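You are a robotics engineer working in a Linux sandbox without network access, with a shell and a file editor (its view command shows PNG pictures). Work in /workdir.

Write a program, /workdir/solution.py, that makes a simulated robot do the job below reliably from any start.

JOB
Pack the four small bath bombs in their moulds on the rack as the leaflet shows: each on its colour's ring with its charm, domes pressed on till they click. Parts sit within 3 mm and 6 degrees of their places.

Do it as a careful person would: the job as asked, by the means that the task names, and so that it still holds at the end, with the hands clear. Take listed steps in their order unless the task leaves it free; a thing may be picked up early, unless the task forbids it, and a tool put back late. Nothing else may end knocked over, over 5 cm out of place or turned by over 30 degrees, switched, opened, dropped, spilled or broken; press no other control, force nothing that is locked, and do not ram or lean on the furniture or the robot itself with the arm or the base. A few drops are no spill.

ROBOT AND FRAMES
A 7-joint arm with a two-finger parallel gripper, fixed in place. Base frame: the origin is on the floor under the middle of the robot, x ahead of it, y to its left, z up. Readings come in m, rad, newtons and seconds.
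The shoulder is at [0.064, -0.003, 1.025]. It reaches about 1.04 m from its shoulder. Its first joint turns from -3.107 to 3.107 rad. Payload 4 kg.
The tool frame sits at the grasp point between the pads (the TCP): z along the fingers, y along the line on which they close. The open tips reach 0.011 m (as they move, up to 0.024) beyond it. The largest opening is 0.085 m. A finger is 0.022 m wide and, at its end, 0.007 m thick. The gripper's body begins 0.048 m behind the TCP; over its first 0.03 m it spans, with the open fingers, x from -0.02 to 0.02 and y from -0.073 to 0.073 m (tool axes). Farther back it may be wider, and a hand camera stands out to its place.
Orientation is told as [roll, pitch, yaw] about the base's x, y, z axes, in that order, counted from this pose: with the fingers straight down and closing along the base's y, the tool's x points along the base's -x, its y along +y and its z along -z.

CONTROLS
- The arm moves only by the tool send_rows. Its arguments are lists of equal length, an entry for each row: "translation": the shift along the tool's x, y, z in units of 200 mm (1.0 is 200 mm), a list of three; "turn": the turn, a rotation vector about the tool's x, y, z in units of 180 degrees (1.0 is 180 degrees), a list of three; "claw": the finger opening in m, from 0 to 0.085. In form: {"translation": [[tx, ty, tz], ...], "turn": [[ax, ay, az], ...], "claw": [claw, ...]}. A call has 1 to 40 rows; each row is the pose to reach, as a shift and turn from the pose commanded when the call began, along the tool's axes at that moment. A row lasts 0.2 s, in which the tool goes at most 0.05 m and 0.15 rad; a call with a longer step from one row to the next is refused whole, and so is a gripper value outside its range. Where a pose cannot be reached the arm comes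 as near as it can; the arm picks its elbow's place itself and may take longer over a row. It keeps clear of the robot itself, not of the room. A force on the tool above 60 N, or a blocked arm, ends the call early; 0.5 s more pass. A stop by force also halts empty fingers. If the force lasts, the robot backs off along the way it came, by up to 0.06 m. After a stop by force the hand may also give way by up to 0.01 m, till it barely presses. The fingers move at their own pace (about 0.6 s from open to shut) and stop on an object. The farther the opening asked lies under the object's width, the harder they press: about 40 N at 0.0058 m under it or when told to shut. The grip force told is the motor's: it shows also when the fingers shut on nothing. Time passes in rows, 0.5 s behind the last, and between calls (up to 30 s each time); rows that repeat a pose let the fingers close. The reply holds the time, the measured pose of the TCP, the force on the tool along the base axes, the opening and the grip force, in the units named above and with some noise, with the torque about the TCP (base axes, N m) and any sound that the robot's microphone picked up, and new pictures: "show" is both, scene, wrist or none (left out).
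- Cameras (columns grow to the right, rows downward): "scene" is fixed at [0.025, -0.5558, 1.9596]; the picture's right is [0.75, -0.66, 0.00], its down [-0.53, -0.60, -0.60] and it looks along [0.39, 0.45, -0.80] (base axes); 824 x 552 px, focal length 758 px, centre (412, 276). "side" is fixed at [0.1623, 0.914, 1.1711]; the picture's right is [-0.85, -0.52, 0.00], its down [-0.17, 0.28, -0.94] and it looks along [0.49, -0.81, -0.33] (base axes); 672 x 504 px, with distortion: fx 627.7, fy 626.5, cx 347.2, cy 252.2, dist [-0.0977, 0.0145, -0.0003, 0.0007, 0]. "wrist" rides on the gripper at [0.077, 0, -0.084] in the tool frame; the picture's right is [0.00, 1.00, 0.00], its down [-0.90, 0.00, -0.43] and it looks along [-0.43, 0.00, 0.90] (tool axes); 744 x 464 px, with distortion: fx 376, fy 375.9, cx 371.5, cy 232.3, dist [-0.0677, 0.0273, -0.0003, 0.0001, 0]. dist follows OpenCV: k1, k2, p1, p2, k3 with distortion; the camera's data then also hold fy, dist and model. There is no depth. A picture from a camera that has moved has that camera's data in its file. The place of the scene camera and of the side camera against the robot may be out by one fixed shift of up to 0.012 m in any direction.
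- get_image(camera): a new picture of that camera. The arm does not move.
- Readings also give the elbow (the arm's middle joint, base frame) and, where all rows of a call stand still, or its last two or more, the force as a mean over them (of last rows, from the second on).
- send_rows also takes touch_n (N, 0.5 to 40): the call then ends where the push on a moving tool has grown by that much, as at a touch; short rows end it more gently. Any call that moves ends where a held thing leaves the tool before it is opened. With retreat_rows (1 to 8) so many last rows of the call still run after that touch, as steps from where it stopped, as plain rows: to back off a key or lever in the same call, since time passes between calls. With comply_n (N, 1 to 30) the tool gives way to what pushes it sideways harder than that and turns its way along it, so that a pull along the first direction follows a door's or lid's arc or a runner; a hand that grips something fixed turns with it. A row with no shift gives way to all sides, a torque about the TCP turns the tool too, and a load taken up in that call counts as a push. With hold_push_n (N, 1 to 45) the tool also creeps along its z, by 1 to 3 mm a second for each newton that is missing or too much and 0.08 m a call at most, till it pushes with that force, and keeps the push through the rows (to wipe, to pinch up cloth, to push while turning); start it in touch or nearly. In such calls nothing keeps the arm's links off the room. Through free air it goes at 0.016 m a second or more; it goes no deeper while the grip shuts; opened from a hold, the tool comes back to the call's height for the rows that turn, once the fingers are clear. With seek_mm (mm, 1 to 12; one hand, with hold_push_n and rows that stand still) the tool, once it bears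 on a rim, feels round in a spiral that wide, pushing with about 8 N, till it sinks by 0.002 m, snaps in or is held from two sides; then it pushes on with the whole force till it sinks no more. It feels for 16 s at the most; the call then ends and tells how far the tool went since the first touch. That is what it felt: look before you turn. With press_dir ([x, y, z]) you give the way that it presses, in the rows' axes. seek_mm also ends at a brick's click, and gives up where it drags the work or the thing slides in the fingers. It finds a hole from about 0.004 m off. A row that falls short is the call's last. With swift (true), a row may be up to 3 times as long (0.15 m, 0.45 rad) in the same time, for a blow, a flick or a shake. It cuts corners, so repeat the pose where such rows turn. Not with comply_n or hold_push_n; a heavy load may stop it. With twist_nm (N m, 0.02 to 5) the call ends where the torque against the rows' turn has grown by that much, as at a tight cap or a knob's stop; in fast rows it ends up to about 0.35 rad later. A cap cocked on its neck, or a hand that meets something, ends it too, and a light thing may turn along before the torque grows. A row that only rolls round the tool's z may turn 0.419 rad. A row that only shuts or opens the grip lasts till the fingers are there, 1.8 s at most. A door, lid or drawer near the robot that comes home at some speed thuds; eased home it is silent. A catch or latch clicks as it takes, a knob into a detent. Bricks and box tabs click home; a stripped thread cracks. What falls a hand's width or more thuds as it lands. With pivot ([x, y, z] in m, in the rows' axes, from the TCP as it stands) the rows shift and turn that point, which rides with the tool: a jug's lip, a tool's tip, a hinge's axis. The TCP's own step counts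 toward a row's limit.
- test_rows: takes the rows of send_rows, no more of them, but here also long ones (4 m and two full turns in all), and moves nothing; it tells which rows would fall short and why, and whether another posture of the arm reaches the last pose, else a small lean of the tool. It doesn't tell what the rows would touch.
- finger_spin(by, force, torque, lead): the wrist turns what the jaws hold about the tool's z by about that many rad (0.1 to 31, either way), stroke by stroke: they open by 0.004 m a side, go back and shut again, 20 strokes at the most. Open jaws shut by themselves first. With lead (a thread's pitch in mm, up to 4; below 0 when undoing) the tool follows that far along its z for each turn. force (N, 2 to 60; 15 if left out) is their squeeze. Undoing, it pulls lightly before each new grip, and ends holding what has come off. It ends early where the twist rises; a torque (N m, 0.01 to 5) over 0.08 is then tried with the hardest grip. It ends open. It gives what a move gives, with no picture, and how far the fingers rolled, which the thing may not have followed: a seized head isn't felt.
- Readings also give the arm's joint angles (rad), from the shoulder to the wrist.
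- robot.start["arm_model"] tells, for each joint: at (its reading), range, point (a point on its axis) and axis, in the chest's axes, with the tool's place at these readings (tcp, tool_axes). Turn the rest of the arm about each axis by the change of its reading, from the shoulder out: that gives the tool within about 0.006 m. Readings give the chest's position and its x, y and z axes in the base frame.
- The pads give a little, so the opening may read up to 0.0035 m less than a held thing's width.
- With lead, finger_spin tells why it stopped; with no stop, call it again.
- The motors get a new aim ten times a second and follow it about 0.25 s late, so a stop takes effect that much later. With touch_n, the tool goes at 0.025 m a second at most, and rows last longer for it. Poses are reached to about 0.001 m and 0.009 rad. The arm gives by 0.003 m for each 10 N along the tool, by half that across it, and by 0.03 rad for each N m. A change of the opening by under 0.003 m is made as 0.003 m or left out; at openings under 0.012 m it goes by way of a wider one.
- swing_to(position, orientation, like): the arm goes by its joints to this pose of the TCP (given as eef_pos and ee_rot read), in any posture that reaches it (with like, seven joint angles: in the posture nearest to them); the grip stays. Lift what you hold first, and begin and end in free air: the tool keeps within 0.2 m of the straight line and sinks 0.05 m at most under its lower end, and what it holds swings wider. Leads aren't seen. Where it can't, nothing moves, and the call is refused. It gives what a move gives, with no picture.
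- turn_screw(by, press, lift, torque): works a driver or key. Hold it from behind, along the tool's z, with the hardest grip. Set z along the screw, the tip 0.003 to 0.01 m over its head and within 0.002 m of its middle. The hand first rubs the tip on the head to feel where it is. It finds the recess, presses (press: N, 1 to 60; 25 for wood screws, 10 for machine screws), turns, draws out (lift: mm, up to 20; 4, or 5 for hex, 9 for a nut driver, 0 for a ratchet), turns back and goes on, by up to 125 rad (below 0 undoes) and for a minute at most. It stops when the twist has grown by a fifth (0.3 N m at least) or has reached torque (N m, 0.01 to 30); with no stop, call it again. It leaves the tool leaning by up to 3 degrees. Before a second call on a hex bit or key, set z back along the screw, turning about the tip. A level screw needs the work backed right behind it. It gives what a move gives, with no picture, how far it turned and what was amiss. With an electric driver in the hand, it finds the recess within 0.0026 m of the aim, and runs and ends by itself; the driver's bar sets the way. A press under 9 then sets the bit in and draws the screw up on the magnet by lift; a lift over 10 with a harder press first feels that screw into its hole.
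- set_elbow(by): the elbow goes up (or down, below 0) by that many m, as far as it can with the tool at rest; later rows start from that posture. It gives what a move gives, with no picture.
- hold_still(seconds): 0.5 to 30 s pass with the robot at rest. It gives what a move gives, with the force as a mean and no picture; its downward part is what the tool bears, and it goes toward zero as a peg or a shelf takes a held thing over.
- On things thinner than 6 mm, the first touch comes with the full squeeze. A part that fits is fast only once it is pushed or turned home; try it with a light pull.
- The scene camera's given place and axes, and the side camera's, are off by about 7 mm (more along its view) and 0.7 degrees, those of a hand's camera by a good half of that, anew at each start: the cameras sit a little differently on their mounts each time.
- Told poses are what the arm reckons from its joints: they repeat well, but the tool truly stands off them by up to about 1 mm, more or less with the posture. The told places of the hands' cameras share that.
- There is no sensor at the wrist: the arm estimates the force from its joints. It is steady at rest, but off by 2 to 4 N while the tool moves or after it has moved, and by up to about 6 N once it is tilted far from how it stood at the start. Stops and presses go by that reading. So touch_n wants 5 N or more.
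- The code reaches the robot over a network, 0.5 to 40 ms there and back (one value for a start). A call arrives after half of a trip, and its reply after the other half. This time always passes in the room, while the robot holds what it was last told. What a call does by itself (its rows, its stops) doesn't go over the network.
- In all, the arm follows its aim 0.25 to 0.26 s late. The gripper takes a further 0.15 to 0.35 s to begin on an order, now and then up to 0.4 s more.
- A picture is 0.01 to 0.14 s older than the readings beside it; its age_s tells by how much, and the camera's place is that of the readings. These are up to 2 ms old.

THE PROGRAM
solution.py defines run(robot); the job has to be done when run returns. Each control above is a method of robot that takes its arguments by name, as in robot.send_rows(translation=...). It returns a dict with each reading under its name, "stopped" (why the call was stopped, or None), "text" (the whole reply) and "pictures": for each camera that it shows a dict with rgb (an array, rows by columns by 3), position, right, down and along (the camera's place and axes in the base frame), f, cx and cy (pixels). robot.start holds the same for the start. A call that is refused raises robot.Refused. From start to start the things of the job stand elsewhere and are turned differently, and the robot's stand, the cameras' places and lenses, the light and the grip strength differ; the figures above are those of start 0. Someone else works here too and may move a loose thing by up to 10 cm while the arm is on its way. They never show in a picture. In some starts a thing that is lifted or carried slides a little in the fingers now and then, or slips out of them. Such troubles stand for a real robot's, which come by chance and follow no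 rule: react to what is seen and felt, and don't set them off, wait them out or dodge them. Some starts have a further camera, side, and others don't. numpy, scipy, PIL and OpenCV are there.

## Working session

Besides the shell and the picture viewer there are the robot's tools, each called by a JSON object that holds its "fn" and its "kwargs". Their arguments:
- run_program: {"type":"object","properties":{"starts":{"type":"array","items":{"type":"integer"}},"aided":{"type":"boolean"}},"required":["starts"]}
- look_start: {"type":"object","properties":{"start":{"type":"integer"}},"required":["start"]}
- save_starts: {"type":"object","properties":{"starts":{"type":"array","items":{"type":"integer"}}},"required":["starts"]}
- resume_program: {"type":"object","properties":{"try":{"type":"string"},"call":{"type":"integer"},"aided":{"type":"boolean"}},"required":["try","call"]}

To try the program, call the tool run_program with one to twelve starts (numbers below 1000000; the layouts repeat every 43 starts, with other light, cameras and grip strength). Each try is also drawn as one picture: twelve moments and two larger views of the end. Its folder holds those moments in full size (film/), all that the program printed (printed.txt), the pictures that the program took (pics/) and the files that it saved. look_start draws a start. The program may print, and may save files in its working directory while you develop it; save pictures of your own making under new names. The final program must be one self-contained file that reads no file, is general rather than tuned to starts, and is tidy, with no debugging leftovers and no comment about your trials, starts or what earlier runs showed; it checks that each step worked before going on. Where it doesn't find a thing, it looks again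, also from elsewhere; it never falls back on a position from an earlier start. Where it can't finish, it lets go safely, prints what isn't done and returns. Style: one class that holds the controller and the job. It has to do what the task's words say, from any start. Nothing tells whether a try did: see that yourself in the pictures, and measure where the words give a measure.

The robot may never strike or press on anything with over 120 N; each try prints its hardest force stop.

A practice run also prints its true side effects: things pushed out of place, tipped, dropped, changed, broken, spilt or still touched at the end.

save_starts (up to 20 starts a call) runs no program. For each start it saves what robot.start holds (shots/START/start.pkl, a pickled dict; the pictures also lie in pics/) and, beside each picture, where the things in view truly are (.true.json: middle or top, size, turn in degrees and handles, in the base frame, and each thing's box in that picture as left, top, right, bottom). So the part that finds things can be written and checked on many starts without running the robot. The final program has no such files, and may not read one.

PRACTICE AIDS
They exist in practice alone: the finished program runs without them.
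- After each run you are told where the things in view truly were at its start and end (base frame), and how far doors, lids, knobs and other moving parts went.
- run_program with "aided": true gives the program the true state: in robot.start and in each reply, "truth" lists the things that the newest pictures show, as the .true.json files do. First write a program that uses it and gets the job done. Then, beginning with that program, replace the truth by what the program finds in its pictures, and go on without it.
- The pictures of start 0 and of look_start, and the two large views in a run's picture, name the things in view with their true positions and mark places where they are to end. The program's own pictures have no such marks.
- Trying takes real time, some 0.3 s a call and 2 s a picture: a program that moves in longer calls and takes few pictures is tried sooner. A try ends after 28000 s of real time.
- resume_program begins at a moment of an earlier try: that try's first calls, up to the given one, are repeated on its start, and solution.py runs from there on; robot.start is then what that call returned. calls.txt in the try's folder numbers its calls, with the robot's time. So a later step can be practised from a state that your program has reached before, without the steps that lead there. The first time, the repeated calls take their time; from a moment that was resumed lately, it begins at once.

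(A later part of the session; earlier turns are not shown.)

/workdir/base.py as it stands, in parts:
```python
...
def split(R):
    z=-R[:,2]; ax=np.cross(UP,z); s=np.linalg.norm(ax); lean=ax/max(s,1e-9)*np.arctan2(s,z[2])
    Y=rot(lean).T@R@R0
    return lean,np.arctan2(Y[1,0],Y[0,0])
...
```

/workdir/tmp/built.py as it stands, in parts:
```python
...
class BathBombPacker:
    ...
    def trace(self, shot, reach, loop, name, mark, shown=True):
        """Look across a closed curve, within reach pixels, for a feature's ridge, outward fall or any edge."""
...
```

View /workdir/tmp/a.png

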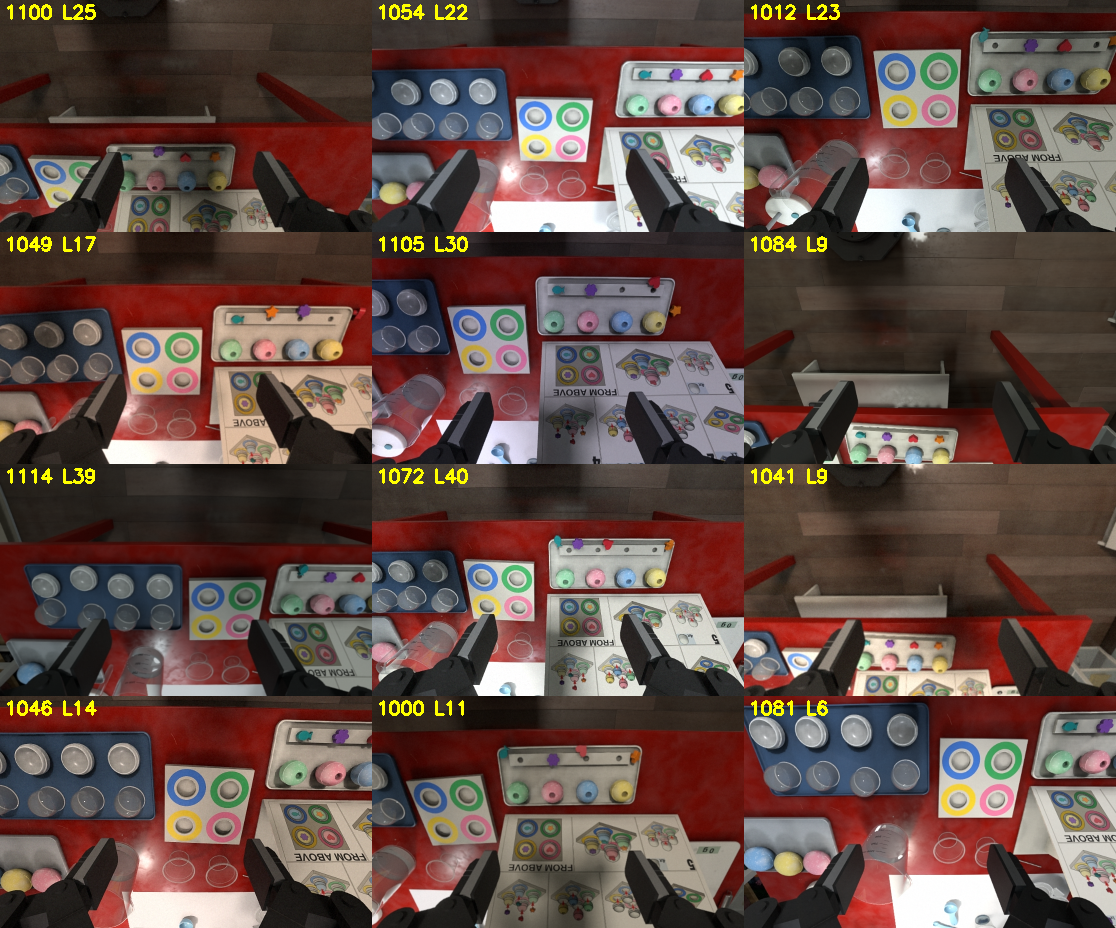

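{"fn": "run_program", "kwargs": {"starts": [1063,1100,1054,1049,1105,1114,1072,1041,1080], "aided": true}}

```text
start 1063: the program ran to its end; ended at 822 s after 387 calls; force stops 0; side effects: none; picture: runs/040_start1063/film.png
truly, at the start (base frame, m): mould rack middle [0.718, -0.052, 0.749], turned -86.0 degrees; mould cup middle [0.619, -0.21, 0.758], turned -90.0 degrees; small pink bath ball middle [0.661, 0.173, 0.767], turned -90.0 degrees; red heart charm middle [0.572, 0.264, 0.759], turned -163.0 degrees; mould cup middle [0.619, -0.297, 0.758], turned -90.0 degrees; small yellow bath ball middle [0.661, 0.321, 0.767], turned -90.0 degrees; purple flower charm middle [0.595, 0.176, 0.756], turned -90.0 degrees; mould cup middle [0.619, -0.384, 0.758], turned -90.0 degrees; small green bath ball middle [0.661, 0.099, 0.767], turned -90.0 degrees; orange star charm middle [0.598, 0.372, 0.748], turned -139.0 degrees; mould cup middle [0.611, -0.491, 0.758], turned 117.0 degrees; small blue bath ball middle [0.661, 0.247, 0.767], turned -90.0 degrees; teal fish charm middle [0.595, 0.108, 0.756], turned -90.0 degrees; mould dome middle [0.705, -0.21, 0.769], turned -90.0 degrees; mould dome middle [0.705, -0.297, 0.769], turned -90.0 degrees; mould dome middle [0.705, -0.384, 0.769], turned -90.0 degrees
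truly, at the end (base frame, m): mould rack middle [0.718, -0.052, 0.749], turned -86.0 degrees; mould cup middle [0.764, -0.092, 0.765], turned -162.0 degrees; small pink bath ball middle [0.758, -0.006, 0.782], turned -102.0 degrees; red heart charm middle [0.757, -0.006, 0.806], turned -88.0 degrees; mould cup middle [0.758, -0.007, 0.765], turned 169.0 degrees; small yellow bath ball middle [0.764, -0.092, 0.782], turned -101.0 degrees; purple flower charm middle [0.764, -0.092, 0.806], turned -89.0 degrees; mould cup middle [0.679, -0.098, 0.765], turned -176.0 degrees; small green bath ball middle [0.673, -0.012, 0.782], turned 109.0 degrees; orange star charm middle [0.674, -0.011, 0.806], turned -15.0 degrees; mould cup middle [0.673, -0.012, 0.765], turned 31.0 degrees; small blue bath ball middle [0.678, -0.098, 0.782], turned -11.0 degrees; teal fish charm middle [0.679, -0.098, 0.806], turned -89.0 degrees; mould dome middle [0.764, -0.092, 0.797], turned -9.0 degrees; mould dome middle [0.758, -0.007, 0.797], turned -57.0 degrees; mould dome middle [0.679, -0.098, 0.797], turned -69.0 degrees
All four bath bombs are packed.
EVENTS
 21    45   rack False [0.0,0.0,0.0]
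 67   158   set down False [0.2,-0.0,3.8]
193   425   misplacement blue ball 28.15 [0.3,0.0,3.0] 140.8
packed 16 calls 388 pics 120 time 821.9

start 1100: the program ran to its end; ended at 861 s after 399 calls; force stops 0; side effects: none; picture: runs/040_start1100/film.png
truly, at the start (base frame, m): mould rack middle [0.641, 0.001, 0.749], turned -91.0 degrees; mould cup middle [0.569, -0.16, 0.758], turned -90.0 degrees; small pink bath ball middle [0.611, 0.223, 0.767], turned -90.0 degrees; red heart charm middle [0.545, 0.294, 0.756], turned -90.0 degrees; mould cup middle [0.569, -0.247, 0.758], turned -90.0 degrees; small yellow bath ball middle [0.611, 0.371, 0.767], turned -90.0 degrees; purple flower charm middle [0.525, 0.235, 0.759], turned -31.0 degrees; mould cup middle [0.569, -0.334, 0.758], turned -90.0 degrees; small green bath ball middle [0.611, 0.149, 0.767], turned -90.0 degrees; orange star charm middle [0.546, 0.362, 0.756], turned -90.0 degrees; mould cup middle [0.574, -0.436, 0.758], turned -141.0 degrees; small blue bath ball middle [0.611, 0.297, 0.767], turned -90.0 degrees; teal fish charm middle [0.545, 0.158, 0.756], turned -90.0 degrees; mould dome middle [0.655, -0.16, 0.769], turned -90.0 degrees; mould dome middle [0.655, -0.247, 0.769], turned -90.0 degrees; mould dome middle [0.655, -0.334, 0.769], turned -90.0 degrees
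truly, at the end (base frame, m): mould rack middle [0.641, 0.001, 0.749], turned -91.0 degrees; mould cup middle [0.685, 0.043, 0.765], turned 179.0 degrees; small pink bath ball middle [0.685, 0.043, 0.782], turned 29.0 degrees; red heart charm middle [0.684, 0.043, 0.806], turned -90.0 degrees; mould cup middle [0.683, -0.042, 0.765], turned 178.0 degrees; small yellow bath ball middle [0.683, -0.042, 0.782], turned 104.0 degrees; purple flower charm middle [0.683, -0.042, 0.806], turned -32.0 degrees; mould cup middle [0.599, 0.045, 0.765], turned 179.0 degrees; small green bath ball middle [0.6, 0.046, 0.782], turned 29.0 degrees; orange star charm middle [0.6, 0.044, 0.806], turned -163.0 degrees; mould cup middle [0.598, -0.041, 0.765], turned 126.0 degrees; small blue bath ball middle [0.598, -0.041, 0.782], turned 29.0 degrees; teal fish charm middle [0.598, -0.041, 0.806], turned -88.0 degrees; mould dome middle [0.685, 0.043, 0.797], turned 164.0 degrees; mould dome middle [0.683, -0.042, 0.797], turned 44.0 degrees; mould dome middle [0.599, 0.045, 0.797], turned 59.0 degrees
All four bath bombs are packed.
EVENTS
194   422 stock [585.1,259.5,739.7] tray [585.4,259.4,749.7]
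203   447   at grasp False None none heart [546.1,293.3,755.6] t0.6 y-90 | err [1.1,-0.7,-0.4] t0 y-90
204   448   ! pick failed heart
289   620   misplacement flower 0.71 [0.3,0.2,-0.0] 6.4
364   781   at grasp False None none dome [655.5,-421.4,768.3] t0.1 | err [-27.5,-379.4,-28.7] t0
365   783   ! pick failed dome
369   794   fallen None none cpu 5.5
369   794   inspect False 2 dome [655.5,-421.4,768.3] t0.1 | err [-27.5,-379.4,-28.7] t0 none
373   806 stock [655.5,-421.4,739.7] tray [585.4,259.4,749.7]
packed 16 calls 400 pics 130 time 861.2

start 1054: the program ran to its end; ended at 910 s after 419 calls; force stops 0; side effects: none; picture: runs/040_start1054/film.png
truly, at the start (base frame, m): mould rack middle [0.576, 0.094, 0.749], turned -92.0 degrees; mould cup middle [0.469, -0.06, 0.758], turned -90.0 degrees; small pink bath ball middle [0.499, 0.353, 0.767], turned -90.0 degrees; red heart charm middle [0.432, 0.424, 0.756], turned -90.0 degrees; mould cup middle [0.469, -0.147, 0.758], turned -90.0 degrees; small yellow bath ball middle [0.499, 0.501, 0.767], turned -90.0 degrees; purple flower charm middle [0.433, 0.356, 0.756], turned -90.0 degrees; mould cup middle [0.469, -0.234, 0.758], turned -90.0 degrees; small green bath ball middle [0.499, 0.279, 0.767], turned -90.0 degrees; orange star charm middle [0.434, 0.492, 0.756], turned -90.0 degrees; mould cup middle [0.445, -0.334, 0.758], turned 139.0 degrees; small blue bath ball middle [0.499, 0.427, 0.767], turned -90.0 degrees; teal fish charm middle [0.433, 0.288, 0.756], turned -90.0 degrees; mould dome middle [0.555, -0.06, 0.769], turned -90.0 degrees; mould dome middle [0.555, -0.147, 0.769], turned -90.0 degrees; mould dome middle [0.555, -0.234, 0.769], turned -90.0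 degrees
truly, at the end (base frame, m): mould rack middle [0.576, 0.094, 0.749], turned -92.0 degrees; mould cup middle [0.62, 0.135, 0.765], turned -167.0 degrees; small pink bath ball middle [0.619, 0.135, 0.782], turned 43.0 degrees; red heart charm middle [0.618, 0.135, 0.806], turned -92.0 degrees; mould cup middle [0.618, 0.05, 0.765], turned 74.0 degrees; small yellow bath ball middle [0.618, 0.05, 0.782], turned 104.0 degrees; purple flower charm middle [0.618, 0.05, 0.806], turned 29.0 degrees; mould cup middle [0.535, 0.138, 0.765], turned 179.0 degrees; small green bath ball middle [0.535, 0.138, 0.782], turned 102.0 degrees; orange star charm middle [0.535, 0.139, 0.806], turned -21.0 degrees; mould cup middle [0.532, 0.052, 0.765], turned 47.0 degrees; small blue bath ball middle [0.533, 0.053, 0.782], turned 103.0 degrees; teal fish charm middle [0.533, 0.053, 0.806], turned -90.0 degrees; mould dome middle [0.62, 0.135, 0.797], turned -32.0 degrees; mould dome middle [0.618, 0.05, 0.797], turned 43.0 degrees; mould dome middle [0.535, 0.138, 0.797], turned -47.0 degrees
All four bath bombs are packed.
EVENTS
 74   172   fallen None none cpu 6.6
100   237 stock [531.6,50.1,739.6] tray [474.8,387.7,749.6]
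104   251 stock [520.9,-208.2,739.6] tray [474.8,387.7,749.6]
171   394   at grasp False None none green ball [499.8,277.3,766.6] t0.3 | err [8.8,-53.7,-0.4] t0
172   397   ! pick failed green ball
176   403   inspect False 2 green ball [499.8,277.3,766.6] t0.3 | err [8.8,-53.7,-0.4] t0 none
180   414 stock [499.8,277.3,739.6] tray [473.9,387.7,749.6]
244   550   misplacement heart 0.77 [0.2,0.1,0.1] 4.1
packed 16 calls 420 pics 133 time 909.6

start 1049: the program ran to its end; ended at 946 s after 442 calls; force stops 0; side effects: none; picture: runs/040_start1049/film.png
truly, at the start (base frame, m): mould rack middle [0.605, 0.0, 0.749], turned -90.0 degrees; mould cup middle [0.523, -0.159, 0.758], turned -87.0 degrees; small pink bath ball middle [0.561, 0.223, 0.767], turned -90.0 degrees; red heart charm middle [0.482, 0.418, 0.752], turned 60.0 degrees; mould cup middle [0.527, -0.246, 0.758], turned -87.0 degrees; small yellow bath ball middle [0.561, 0.371, 0.767], turned -90.0 degrees; purple flower charm middle [0.477, 0.295, 0.755], turned -70.0 degrees; mould cup middle [0.532, -0.332, 0.758], turned -87.0 degrees; small green bath ball middle [0.561, 0.149, 0.767], turned -90.0 degrees; orange star charm middle [0.479, 0.225, 0.757], turned -122.0 degrees; mould cup middle [0.537, -0.419, 0.758], turned -87.0 degrees; small blue bath ball middle [0.561, 0.297, 0.767], turned -90.0 degrees; teal fish charm middle [0.495, 0.158, 0.756], turned -90.0 degrees; mould dome middle [0.609, -0.154, 0.769], turned -87.0 degrees; mould dome middle [0.613, -0.241, 0.769], turned -87.0 degrees; mould dome middle [0.618, -0.328, 0.769], turned -87.0 degrees
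truly, at the end (base frame, m): mould rack middle [0.605, 0.0, 0.749], turned -90.0 degrees; mould cup middle [0.649, 0.043, 0.765], turned 153.0 degrees; small pink bath ball middle [0.648, 0.042, 0.782], turned 105.0 degrees; red heart charm middle [0.648, 0.043, 0.806], turned -91.0 degrees; mould cup middle [0.649, -0.043, 0.765], turned -177.0 degrees; small yellow bath ball middle [0.649, -0.043, 0.782], turned -135.0 degrees; purple flower charm middle [0.649, -0.043, 0.806], turned 27.0 degrees; mould cup middle [0.563, 0.043, 0.765], turned -176.0 degrees; small green bath ball middle [0.563, 0.044, 0.782], turned 31.0 degrees; orange star charm middle [0.562, 0.044, 0.806], turned 126.0 degrees; mould cup middle [0.562, -0.043, 0.765], turned -178.0 degrees; small blue bath ball middle [0.563, -0.043, 0.782], turned 29.0 degrees; teal fish charm middle [0.564, -0.043, 0.806], turned -90.0 degrees; mould dome middle [0.649, 0.043, 0.797], turned -57.0 degrees; mould dome middle [0.649, -0.043, 0.797], turned 137.0 degrees; mould dome middle [0.563, 0.043, 0.797], turned 168.0 degrees
All four bath bombs are packed.
EVENTS
197   428   at grasp False None none heart [481.8,418.3,751.5] t62.9 y74 | err [-0.2,0.3,-0.5] t62 y60
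198   430   ! pick failed heart
207   454   at grasp False None none heart [480.6,418.9,750.5] t52.5 y-167 | err [-1.4,0.9,-1.5] t62 y60
208   456   ! pick failed heart
221   490   set down False [0.6,-0.4,6.5]
227   498   set down False [0.8,0.5,6.6]
231   504   set down False [0.9,-0.1,6.7]
236   511   set down False [0.5,0.4,6.6]
246   527   misplacement heart 25.05 [0.4,-0.1,0.1] 125.3
286   617 stock [535.4,260.0,739.6] tray [536.0,259.2,749.6]
326   705   misplacement fish 0.78 [0.5,-0.8,-0.1] 4.6
packed 16 calls 443 pics 138 time 946.2

start 1105: the program ran to its end; ended at 864 s after 416 calls; force stops 0; side effects: none; picture: runs/040_start1105/film.png
truly, at the start (base frame, m): mould rack middle [0.616, 0.0, 0.749], turned -90.0 degrees; mould cup middle [0.519, -0.16, 0.758], turned -90.0 degrees; small pink bath ball middle [0.561, 0.223, 0.767], turned -90.0 degrees; red heart charm middle [0.475, 0.359, 0.759], turned -119.0 degrees; mould cup middle [0.519, -0.247, 0.758], turned -90.0 degrees; small yellow bath ball middle [0.561, 0.371, 0.767], turned -90.0 degrees; purple flower charm middle [0.495, 0.226, 0.756], turned -90.0 degrees; mould cup middle [0.519, -0.334, 0.758], turned -90.0 degrees; small green bath ball middle [0.561, 0.149, 0.767], turned -90.0 degrees; orange star charm middle [0.539, 0.423, 0.748], turned -170.0 degrees; mould cup middle [0.519, -0.421, 0.758], turned -90.0 degrees; small blue bath ball middle [0.561, 0.297, 0.767], turned -90.0 degrees; teal fish charm middle [0.495, 0.158, 0.756], turned -90.0 degrees; mould dome middle [0.605, -0.16, 0.769], turned -90.0 degrees; mould dome middle [0.605, -0.247, 0.769], turned -90.0 degrees; mould dome middle [0.605, -0.334, 0.769], turned -90.0 degrees
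truly, at the end (base frame, m): mould rack middle [0.616, 0.0, 0.749], turned -90.0 degrees; mould cup middle [0.66, -0.043, 0.765], turned -178.0 degrees; small pink bath ball middle [0.66, 0.043, 0.782], turned 105.0 degrees; red heart charm middle [0.659, 0.043, 0.806], turned -90.0 degrees; mould cup middle [0.66, 0.043, 0.765], turned 120.0 degrees; small yellow bath ball middle [0.659, -0.043, 0.782], turned -149.0 degrees; purple flower charm middle [0.659, -0.043, 0.806], turned 150.0 degrees; mould cup middle [0.574, -0.044, 0.765], turned -174.0 degrees; small green bath ball middle [0.574, 0.041, 0.782], turned -120.0 degrees; orange star charm middle [0.574, 0.04, 0.806], turned -162.0 degrees; mould cup middle [0.574, 0.042, 0.765], turned 170.0 degrees; small blue bath ball middle [0.574, -0.045, 0.782], turned 107.0 degrees; teal fish charm middle [0.574, -0.044, 0.806], turned -86.0 degrees; mould dome middle [0.66, -0.043, 0.797], turned -164.0 degrees; mould dome middle [0.66, 0.043, 0.797], turned -135.0 degrees; mould dome middle [0.574, -0.044, 0.797], turned -104.0 degrees
The cup slipped out of the fingers.
All four bath bombs are packed.
EVENTS
 38    88   fallen None none cpu 6.2
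107   242   ! stopped stopped in row 5: the held thing left the tool; the commanded pose is 
107   242   ! lost cup [525.1,-371.4,823.1]
237   509 stock [534.1,259.5,739.5] tray [533.8,259.5,749.5]
281   598   misplacement fish 0.71 [-0.1,-1.0,0.1] 3.9
290   621   at grasp False [1.0,1.5,1.9] misfit=0.99 support=0.76 lead=1.00 sure=0.00 n1 star [537.8,424.1,747
291   622   ! pick failed star
317   674   misplacement fish 1.1 [-0.0,-1.1,-0.5] 6.5
321   682   misplacement fish 0.72 [-0.0,-1.0,0.5] 3.9
packed 16 calls 417 pics 134 time 864.0

start 1114: the program ran to its end; ended at 861 s after 395 calls; force stops 0; side effects: none; picture: runs/040_start1114/film.png
truly, at the start (base frame, m): mould rack middle [0.691, -0.103, 0.749], turned -89.0 degrees; mould cup middle [0.619, -0.256, 0.758], turned -90.0 degrees; small pink bath ball middle [0.661, 0.123, 0.767], turned -90.0 degrees; red heart charm middle [0.595, 0.194, 0.756], turned -90.0 degrees; mould cup middle [0.619, -0.343, 0.758], turned -90.0 degrees; small yellow bath ball middle [0.661, 0.271, 0.767], turned -90.0 degrees; purple flower charm middle [0.595, 0.126, 0.756], turned -90.0 degrees; mould cup middle [0.6, -0.423, 0.758], turned 84.0 degrees; small green bath ball middle [0.661, 0.049, 0.767], turned -90.0 degrees; orange star charm middle [0.649, 0.326, 0.749], turned 179.0 degrees; mould cup middle [0.619, -0.517, 0.758], turned -90.0 degrees; small blue bath ball middle [0.661, 0.197, 0.767], turned -90.0 degrees; teal fish charm middle [0.576, 0.056, 0.759], turned 174.0 degrees; mould dome middle [0.705, -0.256, 0.769], turned -90.0 degrees; mould dome middle [0.705, -0.343, 0.769], turned -90.0 degrees; mould dome middle [0.705, -0.43, 0.769], turned -90.0 degrees
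truly, at the end (base frame, m): mould rack middle [0.691, -0.103, 0.749], turned -89.0 degrees; mould cup middle [0.735, -0.146, 0.765], turned 174.0 degrees; small pink bath ball middle [0.733, -0.058, 0.782], turned 106.0 degrees; red heart charm middle [0.732, -0.059, 0.806], turned -88.0 degrees; mould cup middle [0.733, -0.059, 0.765], turned -179.0 degrees; small yellow bath ball middle [0.735, -0.146, 0.782], turned -44.0 degrees; purple flower charm middle [0.735, -0.147, 0.806], turned -89.0 degrees; mould cup middle [0.649, -0.147, 0.765], turned -4.0 degrees; small green bath ball middle [0.647, -0.06, 0.782], turned 121.0 degrees; orange star charm middle [0.647, -0.061, 0.806], turned -160.0 degrees; mould cup middle [0.647, -0.061, 0.765], turned -175.0 degrees; small blue bath ball middle [0.649, -0.148, 0.782], turned -44.0 degrees; teal fish charm middle [0.65, -0.148, 0.806], turned -89.0 degrees; mould dome middle [0.735, -0.146, 0.797], turned -179.0 degrees; mould dome middle [0.733, -0.059, 0.797], turned -133.0 degrees; mould dome middle [0.649, -0.147, 0.797], turned 107.0 degrees
All four bath bombs are packed.
EVENTS
 94   222   fallen cup [641.8,-463.6,757.9] t0.3 | err [1.8,-0.6,-0.1] t0 support=0.95 agreement=0.93 sure=1.0
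258   577   misplacement fish 1.12 [0.8,-0.0,0.5] 5.6
packed 16 calls 396 pics 124 time 860.7

start 1072: the program ran to its end; ended at 892 s after 409 calls; force stops 0; side effects: none; picture: runs/040_start1072/film.png
truly, at the start (base frame, m): mould rack middle [0.61, -0.05, 0.749], turned -93.0 degrees; mould cup middle [0.545, -0.206, 0.758], turned -89.0 degrees; small pink bath ball middle [0.56, 0.19, 0.767], turned -89.0 degrees; red heart charm middle [0.476, 0.213, 0.758], turned -151.0 degrees; mould cup middle [0.546, -0.293, 0.758], turned -89.0 degrees; small yellow bath ball middle [0.559, 0.338, 0.767], turned -89.0 degrees; purple flower charm middle [0.477, 0.143, 0.758], turned 137.0 degrees; mould cup middle [0.547, -0.38, 0.758], turned -89.0 degrees; small green bath ball middle [0.561, 0.116, 0.767], turned -89.0 degrees; orange star charm middle [0.48, 0.358, 0.754], turned 152.0 degrees; mould cup middle [0.537, -0.469, 0.758], turned -6.0 degrees; small blue bath ball middle [0.56, 0.264, 0.767], turned -89.0 degrees; teal fish charm middle [0.471, 0.098, 0.759], turned -164.0 degrees; mould dome middle [0.631, -0.205, 0.769], turned -89.0 degrees; mould dome middle [0.624, -0.295, 0.769], turned 4.0 degrees; mould dome middle [0.633, -0.379, 0.769], turned -89.0 degrees
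truly, at the end (base frame, m): mould rack middle [0.61, -0.05, 0.749], turned -93.0 degrees; mould cup middle [0.655, -0.009, 0.765], turned 163.0 degrees; small pink bath ball middle [0.655, -0.009, 0.782], turned 102.0 degrees; red heart charm middle [0.654, -0.008, 0.806], turned -95.0 degrees; mould cup middle [0.651, -0.095, 0.765], turned 178.0 degrees; small yellow bath ball middle [0.651, -0.095, 0.782], turned -152.0 degrees; purple flower charm middle [0.651, -0.095, 0.806], turned -32.0 degrees; mould cup middle [0.569, -0.005, 0.765], turned 178.0 degrees; small green bath ball middle [0.569, -0.005, 0.782], turned 103.0 degrees; orange star charm middle [0.57, -0.006, 0.806], turned -164.0 degrees; mould cup middle [0.565, -0.091, 0.765], turned -99.0 degrees; small blue bath ball middle [0.565, -0.091, 0.782], turned 102.0 degrees; teal fish charm middle [0.566, -0.091, 0.806], turned -93.0 degrees; mould dome middle [0.655, -0.009, 0.797], turned -3.0 degrees; mould dome middle [0.651, -0.095, 0.797], turned 136.0 degrees; mould dome middle [0.569, -0.005, 0.797], turned 148.0 degrees
All four bath bombs are packed.
EVENTS
191   421   misplacement pink ball 1.07 [1.5,0.9,1.7] 5.4
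243   535 stock [533.8,225.3,739.2] tray [533.6,225.5,749.2]
284   631   misplacement fish 0.97 [0.3,-1.2,0.3] 5.0
304   668   misplacement flower 1.0 [-0.6,0.3,0.9] 9.0
packed 16 calls 410 pics 127 time 892.4

start 1041: the program ran to its end; ended at 929 s after 449 calls; force stops 0; side effects: none; picture: runs/040_start1041/film.png
truly, at the start (base frame, m): mould rack middle [0.759, 0.002, 0.749], turned -90.0 degrees; mould cup middle [0.654, -0.153, 0.758], turned -91.0 degrees; small pink bath ball middle [0.702, 0.234, 0.767], turned -94.0 degrees; red heart charm middle [0.64, 0.309, 0.756], turned -94.0 degrees; mould cup middle [0.652, -0.24, 0.758], turned -91.0 degrees; small yellow bath ball middle [0.711, 0.382, 0.767], turned -94.0 degrees; purple flower charm middle [0.636, 0.241, 0.756], turned -94.0 degrees; mould cup middle [0.649, -0.327, 0.758], turned -91.0 degrees; small green bath ball middle [0.697, 0.16, 0.767], turned -94.0 degrees; orange star charm middle [0.646, 0.377, 0.756], turned -94.0 degrees; mould cup middle [0.647, -0.414, 0.758], turned -91.0 degrees; small blue bath ball middle [0.706, 0.308, 0.767], turned -94.0 degrees; teal fish charm middle [0.632, 0.173, 0.756], turned -94.0 degrees; mould dome middle [0.74, -0.155, 0.769], turned -91.0 degrees; mould dome middle [0.738, -0.242, 0.769], turned -91.0 degrees; mould dome middle [0.735, -0.329, 0.769], turned -91.0 degrees
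truly, at the end (base frame, m): mould rack middle [0.759, 0.002, 0.749], turned -90.0 degrees; mould cup middle [0.801, 0.045, 0.765], turned 73.0 degrees; small pink bath ball middle [0.802, 0.044, 0.782], turned -20.0 degrees; red heart charm middle [0.802, 0.044, 0.806], turned -90.0 degrees; mould cup middle [0.801, -0.041, 0.765], turned 58.0 degrees; small yellow bath ball middle [0.801, -0.042, 0.782], turned -108.0 degrees; purple flower charm middle [0.801, -0.042, 0.806], turned 31.0 degrees; mould cup middle [0.716, 0.045, 0.765], turned 177.0 degrees; small green bath ball middle [0.716, 0.046, 0.782], turned -50.0 degrees; orange star charm middle [0.717, 0.047, 0.806], turned -20.0 degrees; mould cup middle [0.716, -0.041, 0.765], turned 178.0 degrees; small blue bath ball middle [0.716, -0.041, 0.782], turned -139.0 degrees; teal fish charm middle [0.716, -0.041, 0.806], turned -90.0 degrees; mould dome middle [0.801, 0.045, 0.797], turned -2.0 degrees; mould dome middle [0.801, -0.041, 0.797], turned -167.0 degrees; mould dome middle [0.716, 0.045, 0.797], turned -77.0 degrees
All four bath bombs are packed.
EVENTS
 15    30   rack False [0.0,0.0,0.0]
 19    40   rack False [0.0,0.0,0.0]
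 21    44   rack False [0.0,0.0,0.0]
215   463 stock [676.8,272.9,740.3] tray [676.7,272.7,750.3]
260   555   misplacement flower 0.74 [-0.3,-0.7,-0.1] 4.1
296   634   misplacement star 2.9 [-0.8,0.1,-0.2] 14.5
332   705   misplacement fish 0.75 [0.2,0.2,-1.0] 3.8
352   742   misplacement heart 0.71 [0.8,-1.2,-0.8] 6.2
packed 16 calls 450 pics 141 time 929.4

start 1080: the program ran to its end; ended at 895 s after 410 calls; force stops 0; side effects: none; picture: runs/040_start1080/film.png
truly, at the start (base frame, m): mould rack middle [0.605, 0.05, 0.749], turned -90.0 degrees; mould cup middle [0.519, -0.11, 0.758], turned -90.0 degrees; small pink bath ball middle [0.543, 0.276, 0.767], turned -92.0 degrees; red heart charm middle [0.516, 0.508, 0.748], turned 0.0 degrees; mould cup middle [0.519, -0.197, 0.758], turned -90.0 degrees; small yellow bath ball middle [0.548, 0.424, 0.767], turned -92.0 degrees; purple flower charm middle [0.477, 0.282, 0.756], turned -92.0 degrees; mould cup middle [0.519, -0.284, 0.758], turned -90.0 degrees; small green bath ball middle [0.54, 0.202, 0.767], turned -92.0 degrees; orange star charm middle [0.483, 0.418, 0.756], turned -92.0 degrees; mould cup middle [0.519, -0.371, 0.758], turned -90.0 degrees; small blue bath ball middle [0.546, 0.35, 0.767], turned -92.0 degrees; teal fish charm middle [0.472, 0.182, 0.755], turned 111.0 degrees; mould dome middle [0.605, -0.11, 0.769], turned -90.0 degrees; mould dome middle [0.605, -0.197, 0.769], turned -90.0 degrees; mould dome middle [0.605, -0.284, 0.769], turned -90.0 degrees
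truly, at the end (base frame, m): mould rack middle [0.605, 0.05, 0.749], turned -90.0 degrees; mould cup middle [0.648, 0.093, 0.765], turned 179.0 degrees; small pink bath ball middle [0.648, 0.093, 0.782], turned 28.0 degrees; red heart charm middle [0.648, 0.093, 0.806], turned -90.0 degrees; mould cup middle [0.648, 0.007, 0.765], turned 179.0 degrees; small yellow bath ball middle [0.648, 0.008, 0.782], turned 28.0 degrees; purple flower charm middle [0.648, 0.008, 0.806], turned -30.0 degrees; mould cup middle [0.562, 0.093, 0.765], turned 179.0 degrees; small green bath ball middle [0.562, 0.093, 0.782], turned 103.0 degrees; orange star charm middle [0.562, 0.092, 0.806], turned -162.0 degrees; mould cup middle [0.561, 0.007, 0.765], turned -180.0 degrees; small blue bath ball middle [0.561, 0.007, 0.782], turned 28.0 degrees; teal fish charm middle [0.562, 0.007, 0.806], turned -91.0 degrees; mould dome middle [0.648, 0.093, 0.797], turned -135.0 degrees; mould dome middle [0.648, 0.007, 0.797], turned -75.0 degrees; mould dome middle [0.562, 0.093, 0.797], turned -45.0 degrees
All four bath bombs are packed.
EVENTS
196   437   plan cost 54.8 w 22.5 spare 14.0 lean 54->38 seated False lift 0 cpu 2.1
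218   490   plan cost 37.1 w 24.8 spare 14.0 lean 34->15 seated False lift 3.0 cpu 15.7
packed 16 calls 411 pics 130 time 894.8
```

```bash
cd /workdir && python -m tmp.fin 040 033_start1[567]* 2>/dev/null | cut -c1-150; python -m tmp.fin 040 | tail -0; sed -n '/^ *6[0-9] .*BRING/,/^10[4-9]/p' runs/040_start1054/trace.txt | grep -v "guarded\|claw" | cut -c1-175 | head -30; python - <<'EOF'
import re,glob,numpy as np
rows=[]
for d in sorted(sum((glob.glob(f'runs/{p}_*') for p in '025 026 027 029 032 033 040'.split()),[])):
    try: L=open(d+'/trace.txt').read().splitlines()
    except: continue
    w=None
    for i,l in enumerate(L):
        m=re.search(r'plan cost [\d.]+ w ([\d.]+) .*lean (\d+)->(\d+) seated True',l)
        if m: w=float(m[1]); g=h=None
        m=re.search(r'at grasp True.* fish .* y(-?\d+) \| err.* t(\d+) y(-?\d+)',l)
        if m: g=int(m[2])
        m=re.search(r'in hand \S+ ([\d.]+) (\S+).* fish .* y(-?\d+) \| err.* t(\d+) y(-?\d+)',l)
        if m: h=(float(m[1]),m[2]!='none',int(m[3]),int(m[5]))
        m=re.search(r'inspect True \d fish .* y(-?\d+) \| err.* t0 y(-?\d+)',l)
        if m and w and h and 'misplacement' in L[i+1]:
            a=float(L[i+1].split()[-1]); 
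            if a<15: rows.append((w,h[0],h[1],(h[2]-h[3]+180)%360-180,a,d[5:]))
            w=None
for r in sorted(rows,key=lambda r:-r[4])[:16]: print(r)
A=np.array([r[:5] for r in rows],float)
for lo,hi in ((0,20),(20,24.9),(24.9,30)):
    B=A[(A[:,0]>lo)&(A[:,0]<=hi)]
    if len(B): print(lo,hi,len(B),'turn in grasp',B[:,1].mean().round(1),'in-hand err rms',np.sqrt((B[:,3]**2).mean()).round(1),'final',B[:,4].mean().round(1))
EOF
```

```text
cup 36 mean [ 0.22 -0.11  0.    0.  ] sd [0.58 0.38 0.   0.  ] max xy 1.4 040_start1105 p95 1.1 max turn 0.0 040_start1041 p90 0.0
ball 36 mean [ 0.22 -0.06  0.    0.  ] sd [0.64 0.78 0.   0.  ] max xy 2.2 040_start1105 p95 1.9 max turn 0.0 040_start1041 p90 0.0
heart 9 mean [-0.73 -0.01 -0.33  0.  ] sd [0.79 0.58 1.05 0.  ] max xy 2.5 040_start1054 p95 2.2 max turn 2.0 040_start1063 p90 2.0
flower 9 mean [ 0.11 -0.05 -0.44  0.  ] sd [0.52 0.81 1.5  0.  ] max xy 1.8 040_start1114 p95 1.6 max turn 3.0 040_start1049 p90 3.0
star 9 mean [ 0.45  0.16 -0.22  0.  ] sd [0.66 0.96 0.92 0.  ] max xy 2.0 040_start1105 p95 2.0 max turn 2.0 040_start1041 p90 1.2
fish 9 mean [ 0.95 -0.22  0.56  0.  ] sd [0.61 0.53 2.01 0.  ] max xy 2.0 040_start1049 p95 1.9 max turn 4.0 040_start1105 p90 3.2
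dome 27 mean [ 0.22 -0.08  0.    0.  ] sd [0.57 0.38 0.   0.  ] max xy 1.4 040_start1105 p95 1.0 max turn 0.0 040_start1041 p90 0.0
(15.5, 0.0, True, -7, 7.3, '029_start53')
(15.6, 0.0, False, 5, 5.6, '040_start1114')
(15.5, 0.0, True, -4, 5.0, '040_start1072')
(25.5, 3.5, True, -3, 4.8, '033_start152')
(15.6, 0.0, False, 3, 4.6, '040_start1049')
(15.6, 4.0, True, -1, 4.4, '033_start171')
(25.5, 2.0, True, -1, 4.3, '033_start140')
(15.6, 0.0, False, 3, 3.9, '025_start117')
(15.5, 0.0, False, -3, 3.9, '040_start1105')
(15.5, 0.0, True, -4, 3.8, '040_start1041')
(25.5, 2.0, True, 0, 3.7, '025_start122')
(25.5, 2.5, True, -1, 3.6, '033_start152')
(15.5, 0.0, True, -3, 3.5, '033_start161')
(15.5, 0.0, True, -3, 3.5, '040_start1100')
(15.6, 2.5, True, 1, 3.3, '027_start64')
(15.6, 0.0, True, 3, 3.2, '040_start1063')
0 20 18 turn in grasp 1.0 in-hand err rms 3.1 final 3.4
20 24.9 2 turn in grasp 1.4 in-hand err rms 0.0 final 1.6
24.9 30 32 turn in grasp 3.1 in-hand err rms 1.2 final 2.1Exception ignored on flushing sys.stdout:
BrokenPipeError: [Errno 32] Broken pipe
```

```bash
cd /workdir && ls src tmp | head -100 && wc -l src/*.py && cat tmp/ends.txt | head -5 && cat tmp/judge.py
```

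```text
src:
0_head.py
1_motion.py
2_vision.py
3_parts.py
4_plan.py
5_job.py

tmp:
CAL.pkl
X.pkl
a.png
b.png
b10.py
b11.py
b9.py
built.py
c1.py
c2.py
c3.py
c4.py
c5.py
c6.py
cal.py
camat.py
col.py
cs.py
dbg.py
ds.py
e1.py
e2.py
e3.py
ed.py
ends.txt
fin.py
g1.py
hand_017_start10.pkl
hand_017_start15.pkl
hand_017_start17.pkl
hand_017_start19.pkl
hand_017_start21.pkl
hand_017_start26.pkl
hand_017_start29.pkl
hand_017_start8.pkl
hand_020_start20.pkl
hand_020_start21.pkl
hand_020_start23.pkl
hand_020_start24.pkl
hand_022_start86.pkl
hand_022_start90.pkl
hand_022_start92.pkl
hand_022_start93.pkl
hand_022_start95.pkl
hand_022_start97.pkl
judge.py
kin.py
l1.py
l2.py
l3.py
l4.py
l5.py
m1.png
mk.py
o1.txt
o2.txt
off.py
p7.py
p8.py
q1.txt
q2.txt
rp.py
scr.py
ser.py
smoke.py
solution_v030.py
src_s6a
src_s7a
src_v030
summ.py
t1.py
t10.py
t11.py
t12.py
t13.py
t14.py
t15.py
t2.py
t3.py
t4.py
t5.py
t6.py
t7.py
t8.py
t9.py
tf.py
tf2.py
th.py
ti.py
tj.py
tp.py
  206 src/0_head.py
  215 src/1_motion.py
  238 src/2_vision.py
  310 src/3_parts.py
  227 src/4_plan.py
  458 src/5_job.py
 1654 total
200 533 45 -90|577 88 577 2 491 88 490 2|577 89 577 2 491 88 489 3|576 90 -90 577 2 89 492 87 -164 489 3 -89|577 88 797 577 2 797 491 88 797
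201 555 -100 -90|598 -143 598 -57 512 -144 513 -57|598 -56 599 -144 513 -57 512 -144|597 -56 -89 599 -143 31 514 -55 -18 512 -144 -91|598 -57 797 598 -143 797 513 -57 797
202 616 0 -90|660 -43 659 43 574 -43 574 43|659 42 661 -43 574 43 574 -43|660 41 -90 661 -43 -30 575 44 -17 574 -43 -89|660 -43 797 659 43 797 574 -43 797
203 718 -52 -86|765 -92 759 -7 679 -98 673 -12|760 -6 765 -93 673 -13 678 -99|760 -7 -87 765 -93 153 673 -11 -14 679 -98 -85|765 -92 797 759 -7 797 679 -98 797
204 645 -6 -89|689 -48 688 37 603 -50 602 37|688 39 690 -48 603 37 604 -50|687 38 -89 690 -48 151 602 37 55 603 -50 -86|689 -48 797 688 37 797 603 -50 797
"""stdin: start  rack x y yaw | 4 cups x y | balls p y g b x y | charms h fl st fi x y yaw | domes x y z  (mm)"""
import sys, numpy as np
RINGS = np.array([(-1,1),(1,1),(-1,-1),(1,-1)])*43.
SYM=[360,60,72,360]
def R(a):
    a=np.radians(a); return np.array([[np.cos(a),-np.sin(a)],[np.sin(a),np.cos(a)]])
for line in sys.stdin:
    if not line.strip(): continue
    f=[np.array(s.split(),float) for s in line.split('|')]
    st,rx,ry,ra=f[0]; P=RINGS@R(ra).T+[rx,ry]
    near=lambda X: np.linalg.norm(X[:,None]-P,axis=2).min(1)
    cups=near(f[1].reshape(-1,2)); balls=np.linalg.norm(f[2].reshape(-1,2)-P,axis=1)
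    ch=f[3].reshape(-1,3); c=ch[:,:2].copy(); raw=np.linalg.norm(c-P,axis=1)
    c[2]-=R(ch[2,2])@[0,1.2]
    cd=np.linalg.norm(c-P,axis=1); ca=[(a-ra+s/2)%s-s/2 for a,s in zip(ch[:,2],SYM)]
    d=f[4].reshape(-1,3); dd=near(d[:,:2])
    ok=max(cups.max(),balls.max(),cd.max(),dd.max())<3 and max(map(abs,ca))<6 and (d[:,2]==797).all()
    print(int(st),'OK ' if ok else 'BAD','cup %.1f ball %.1f dome %.1f'%(cups.max(),balls.max(),dd.max()),'charms',cd.round(1),'(star box middle %.1f)'%raw[2],'turn',np.array(ca).round())
```

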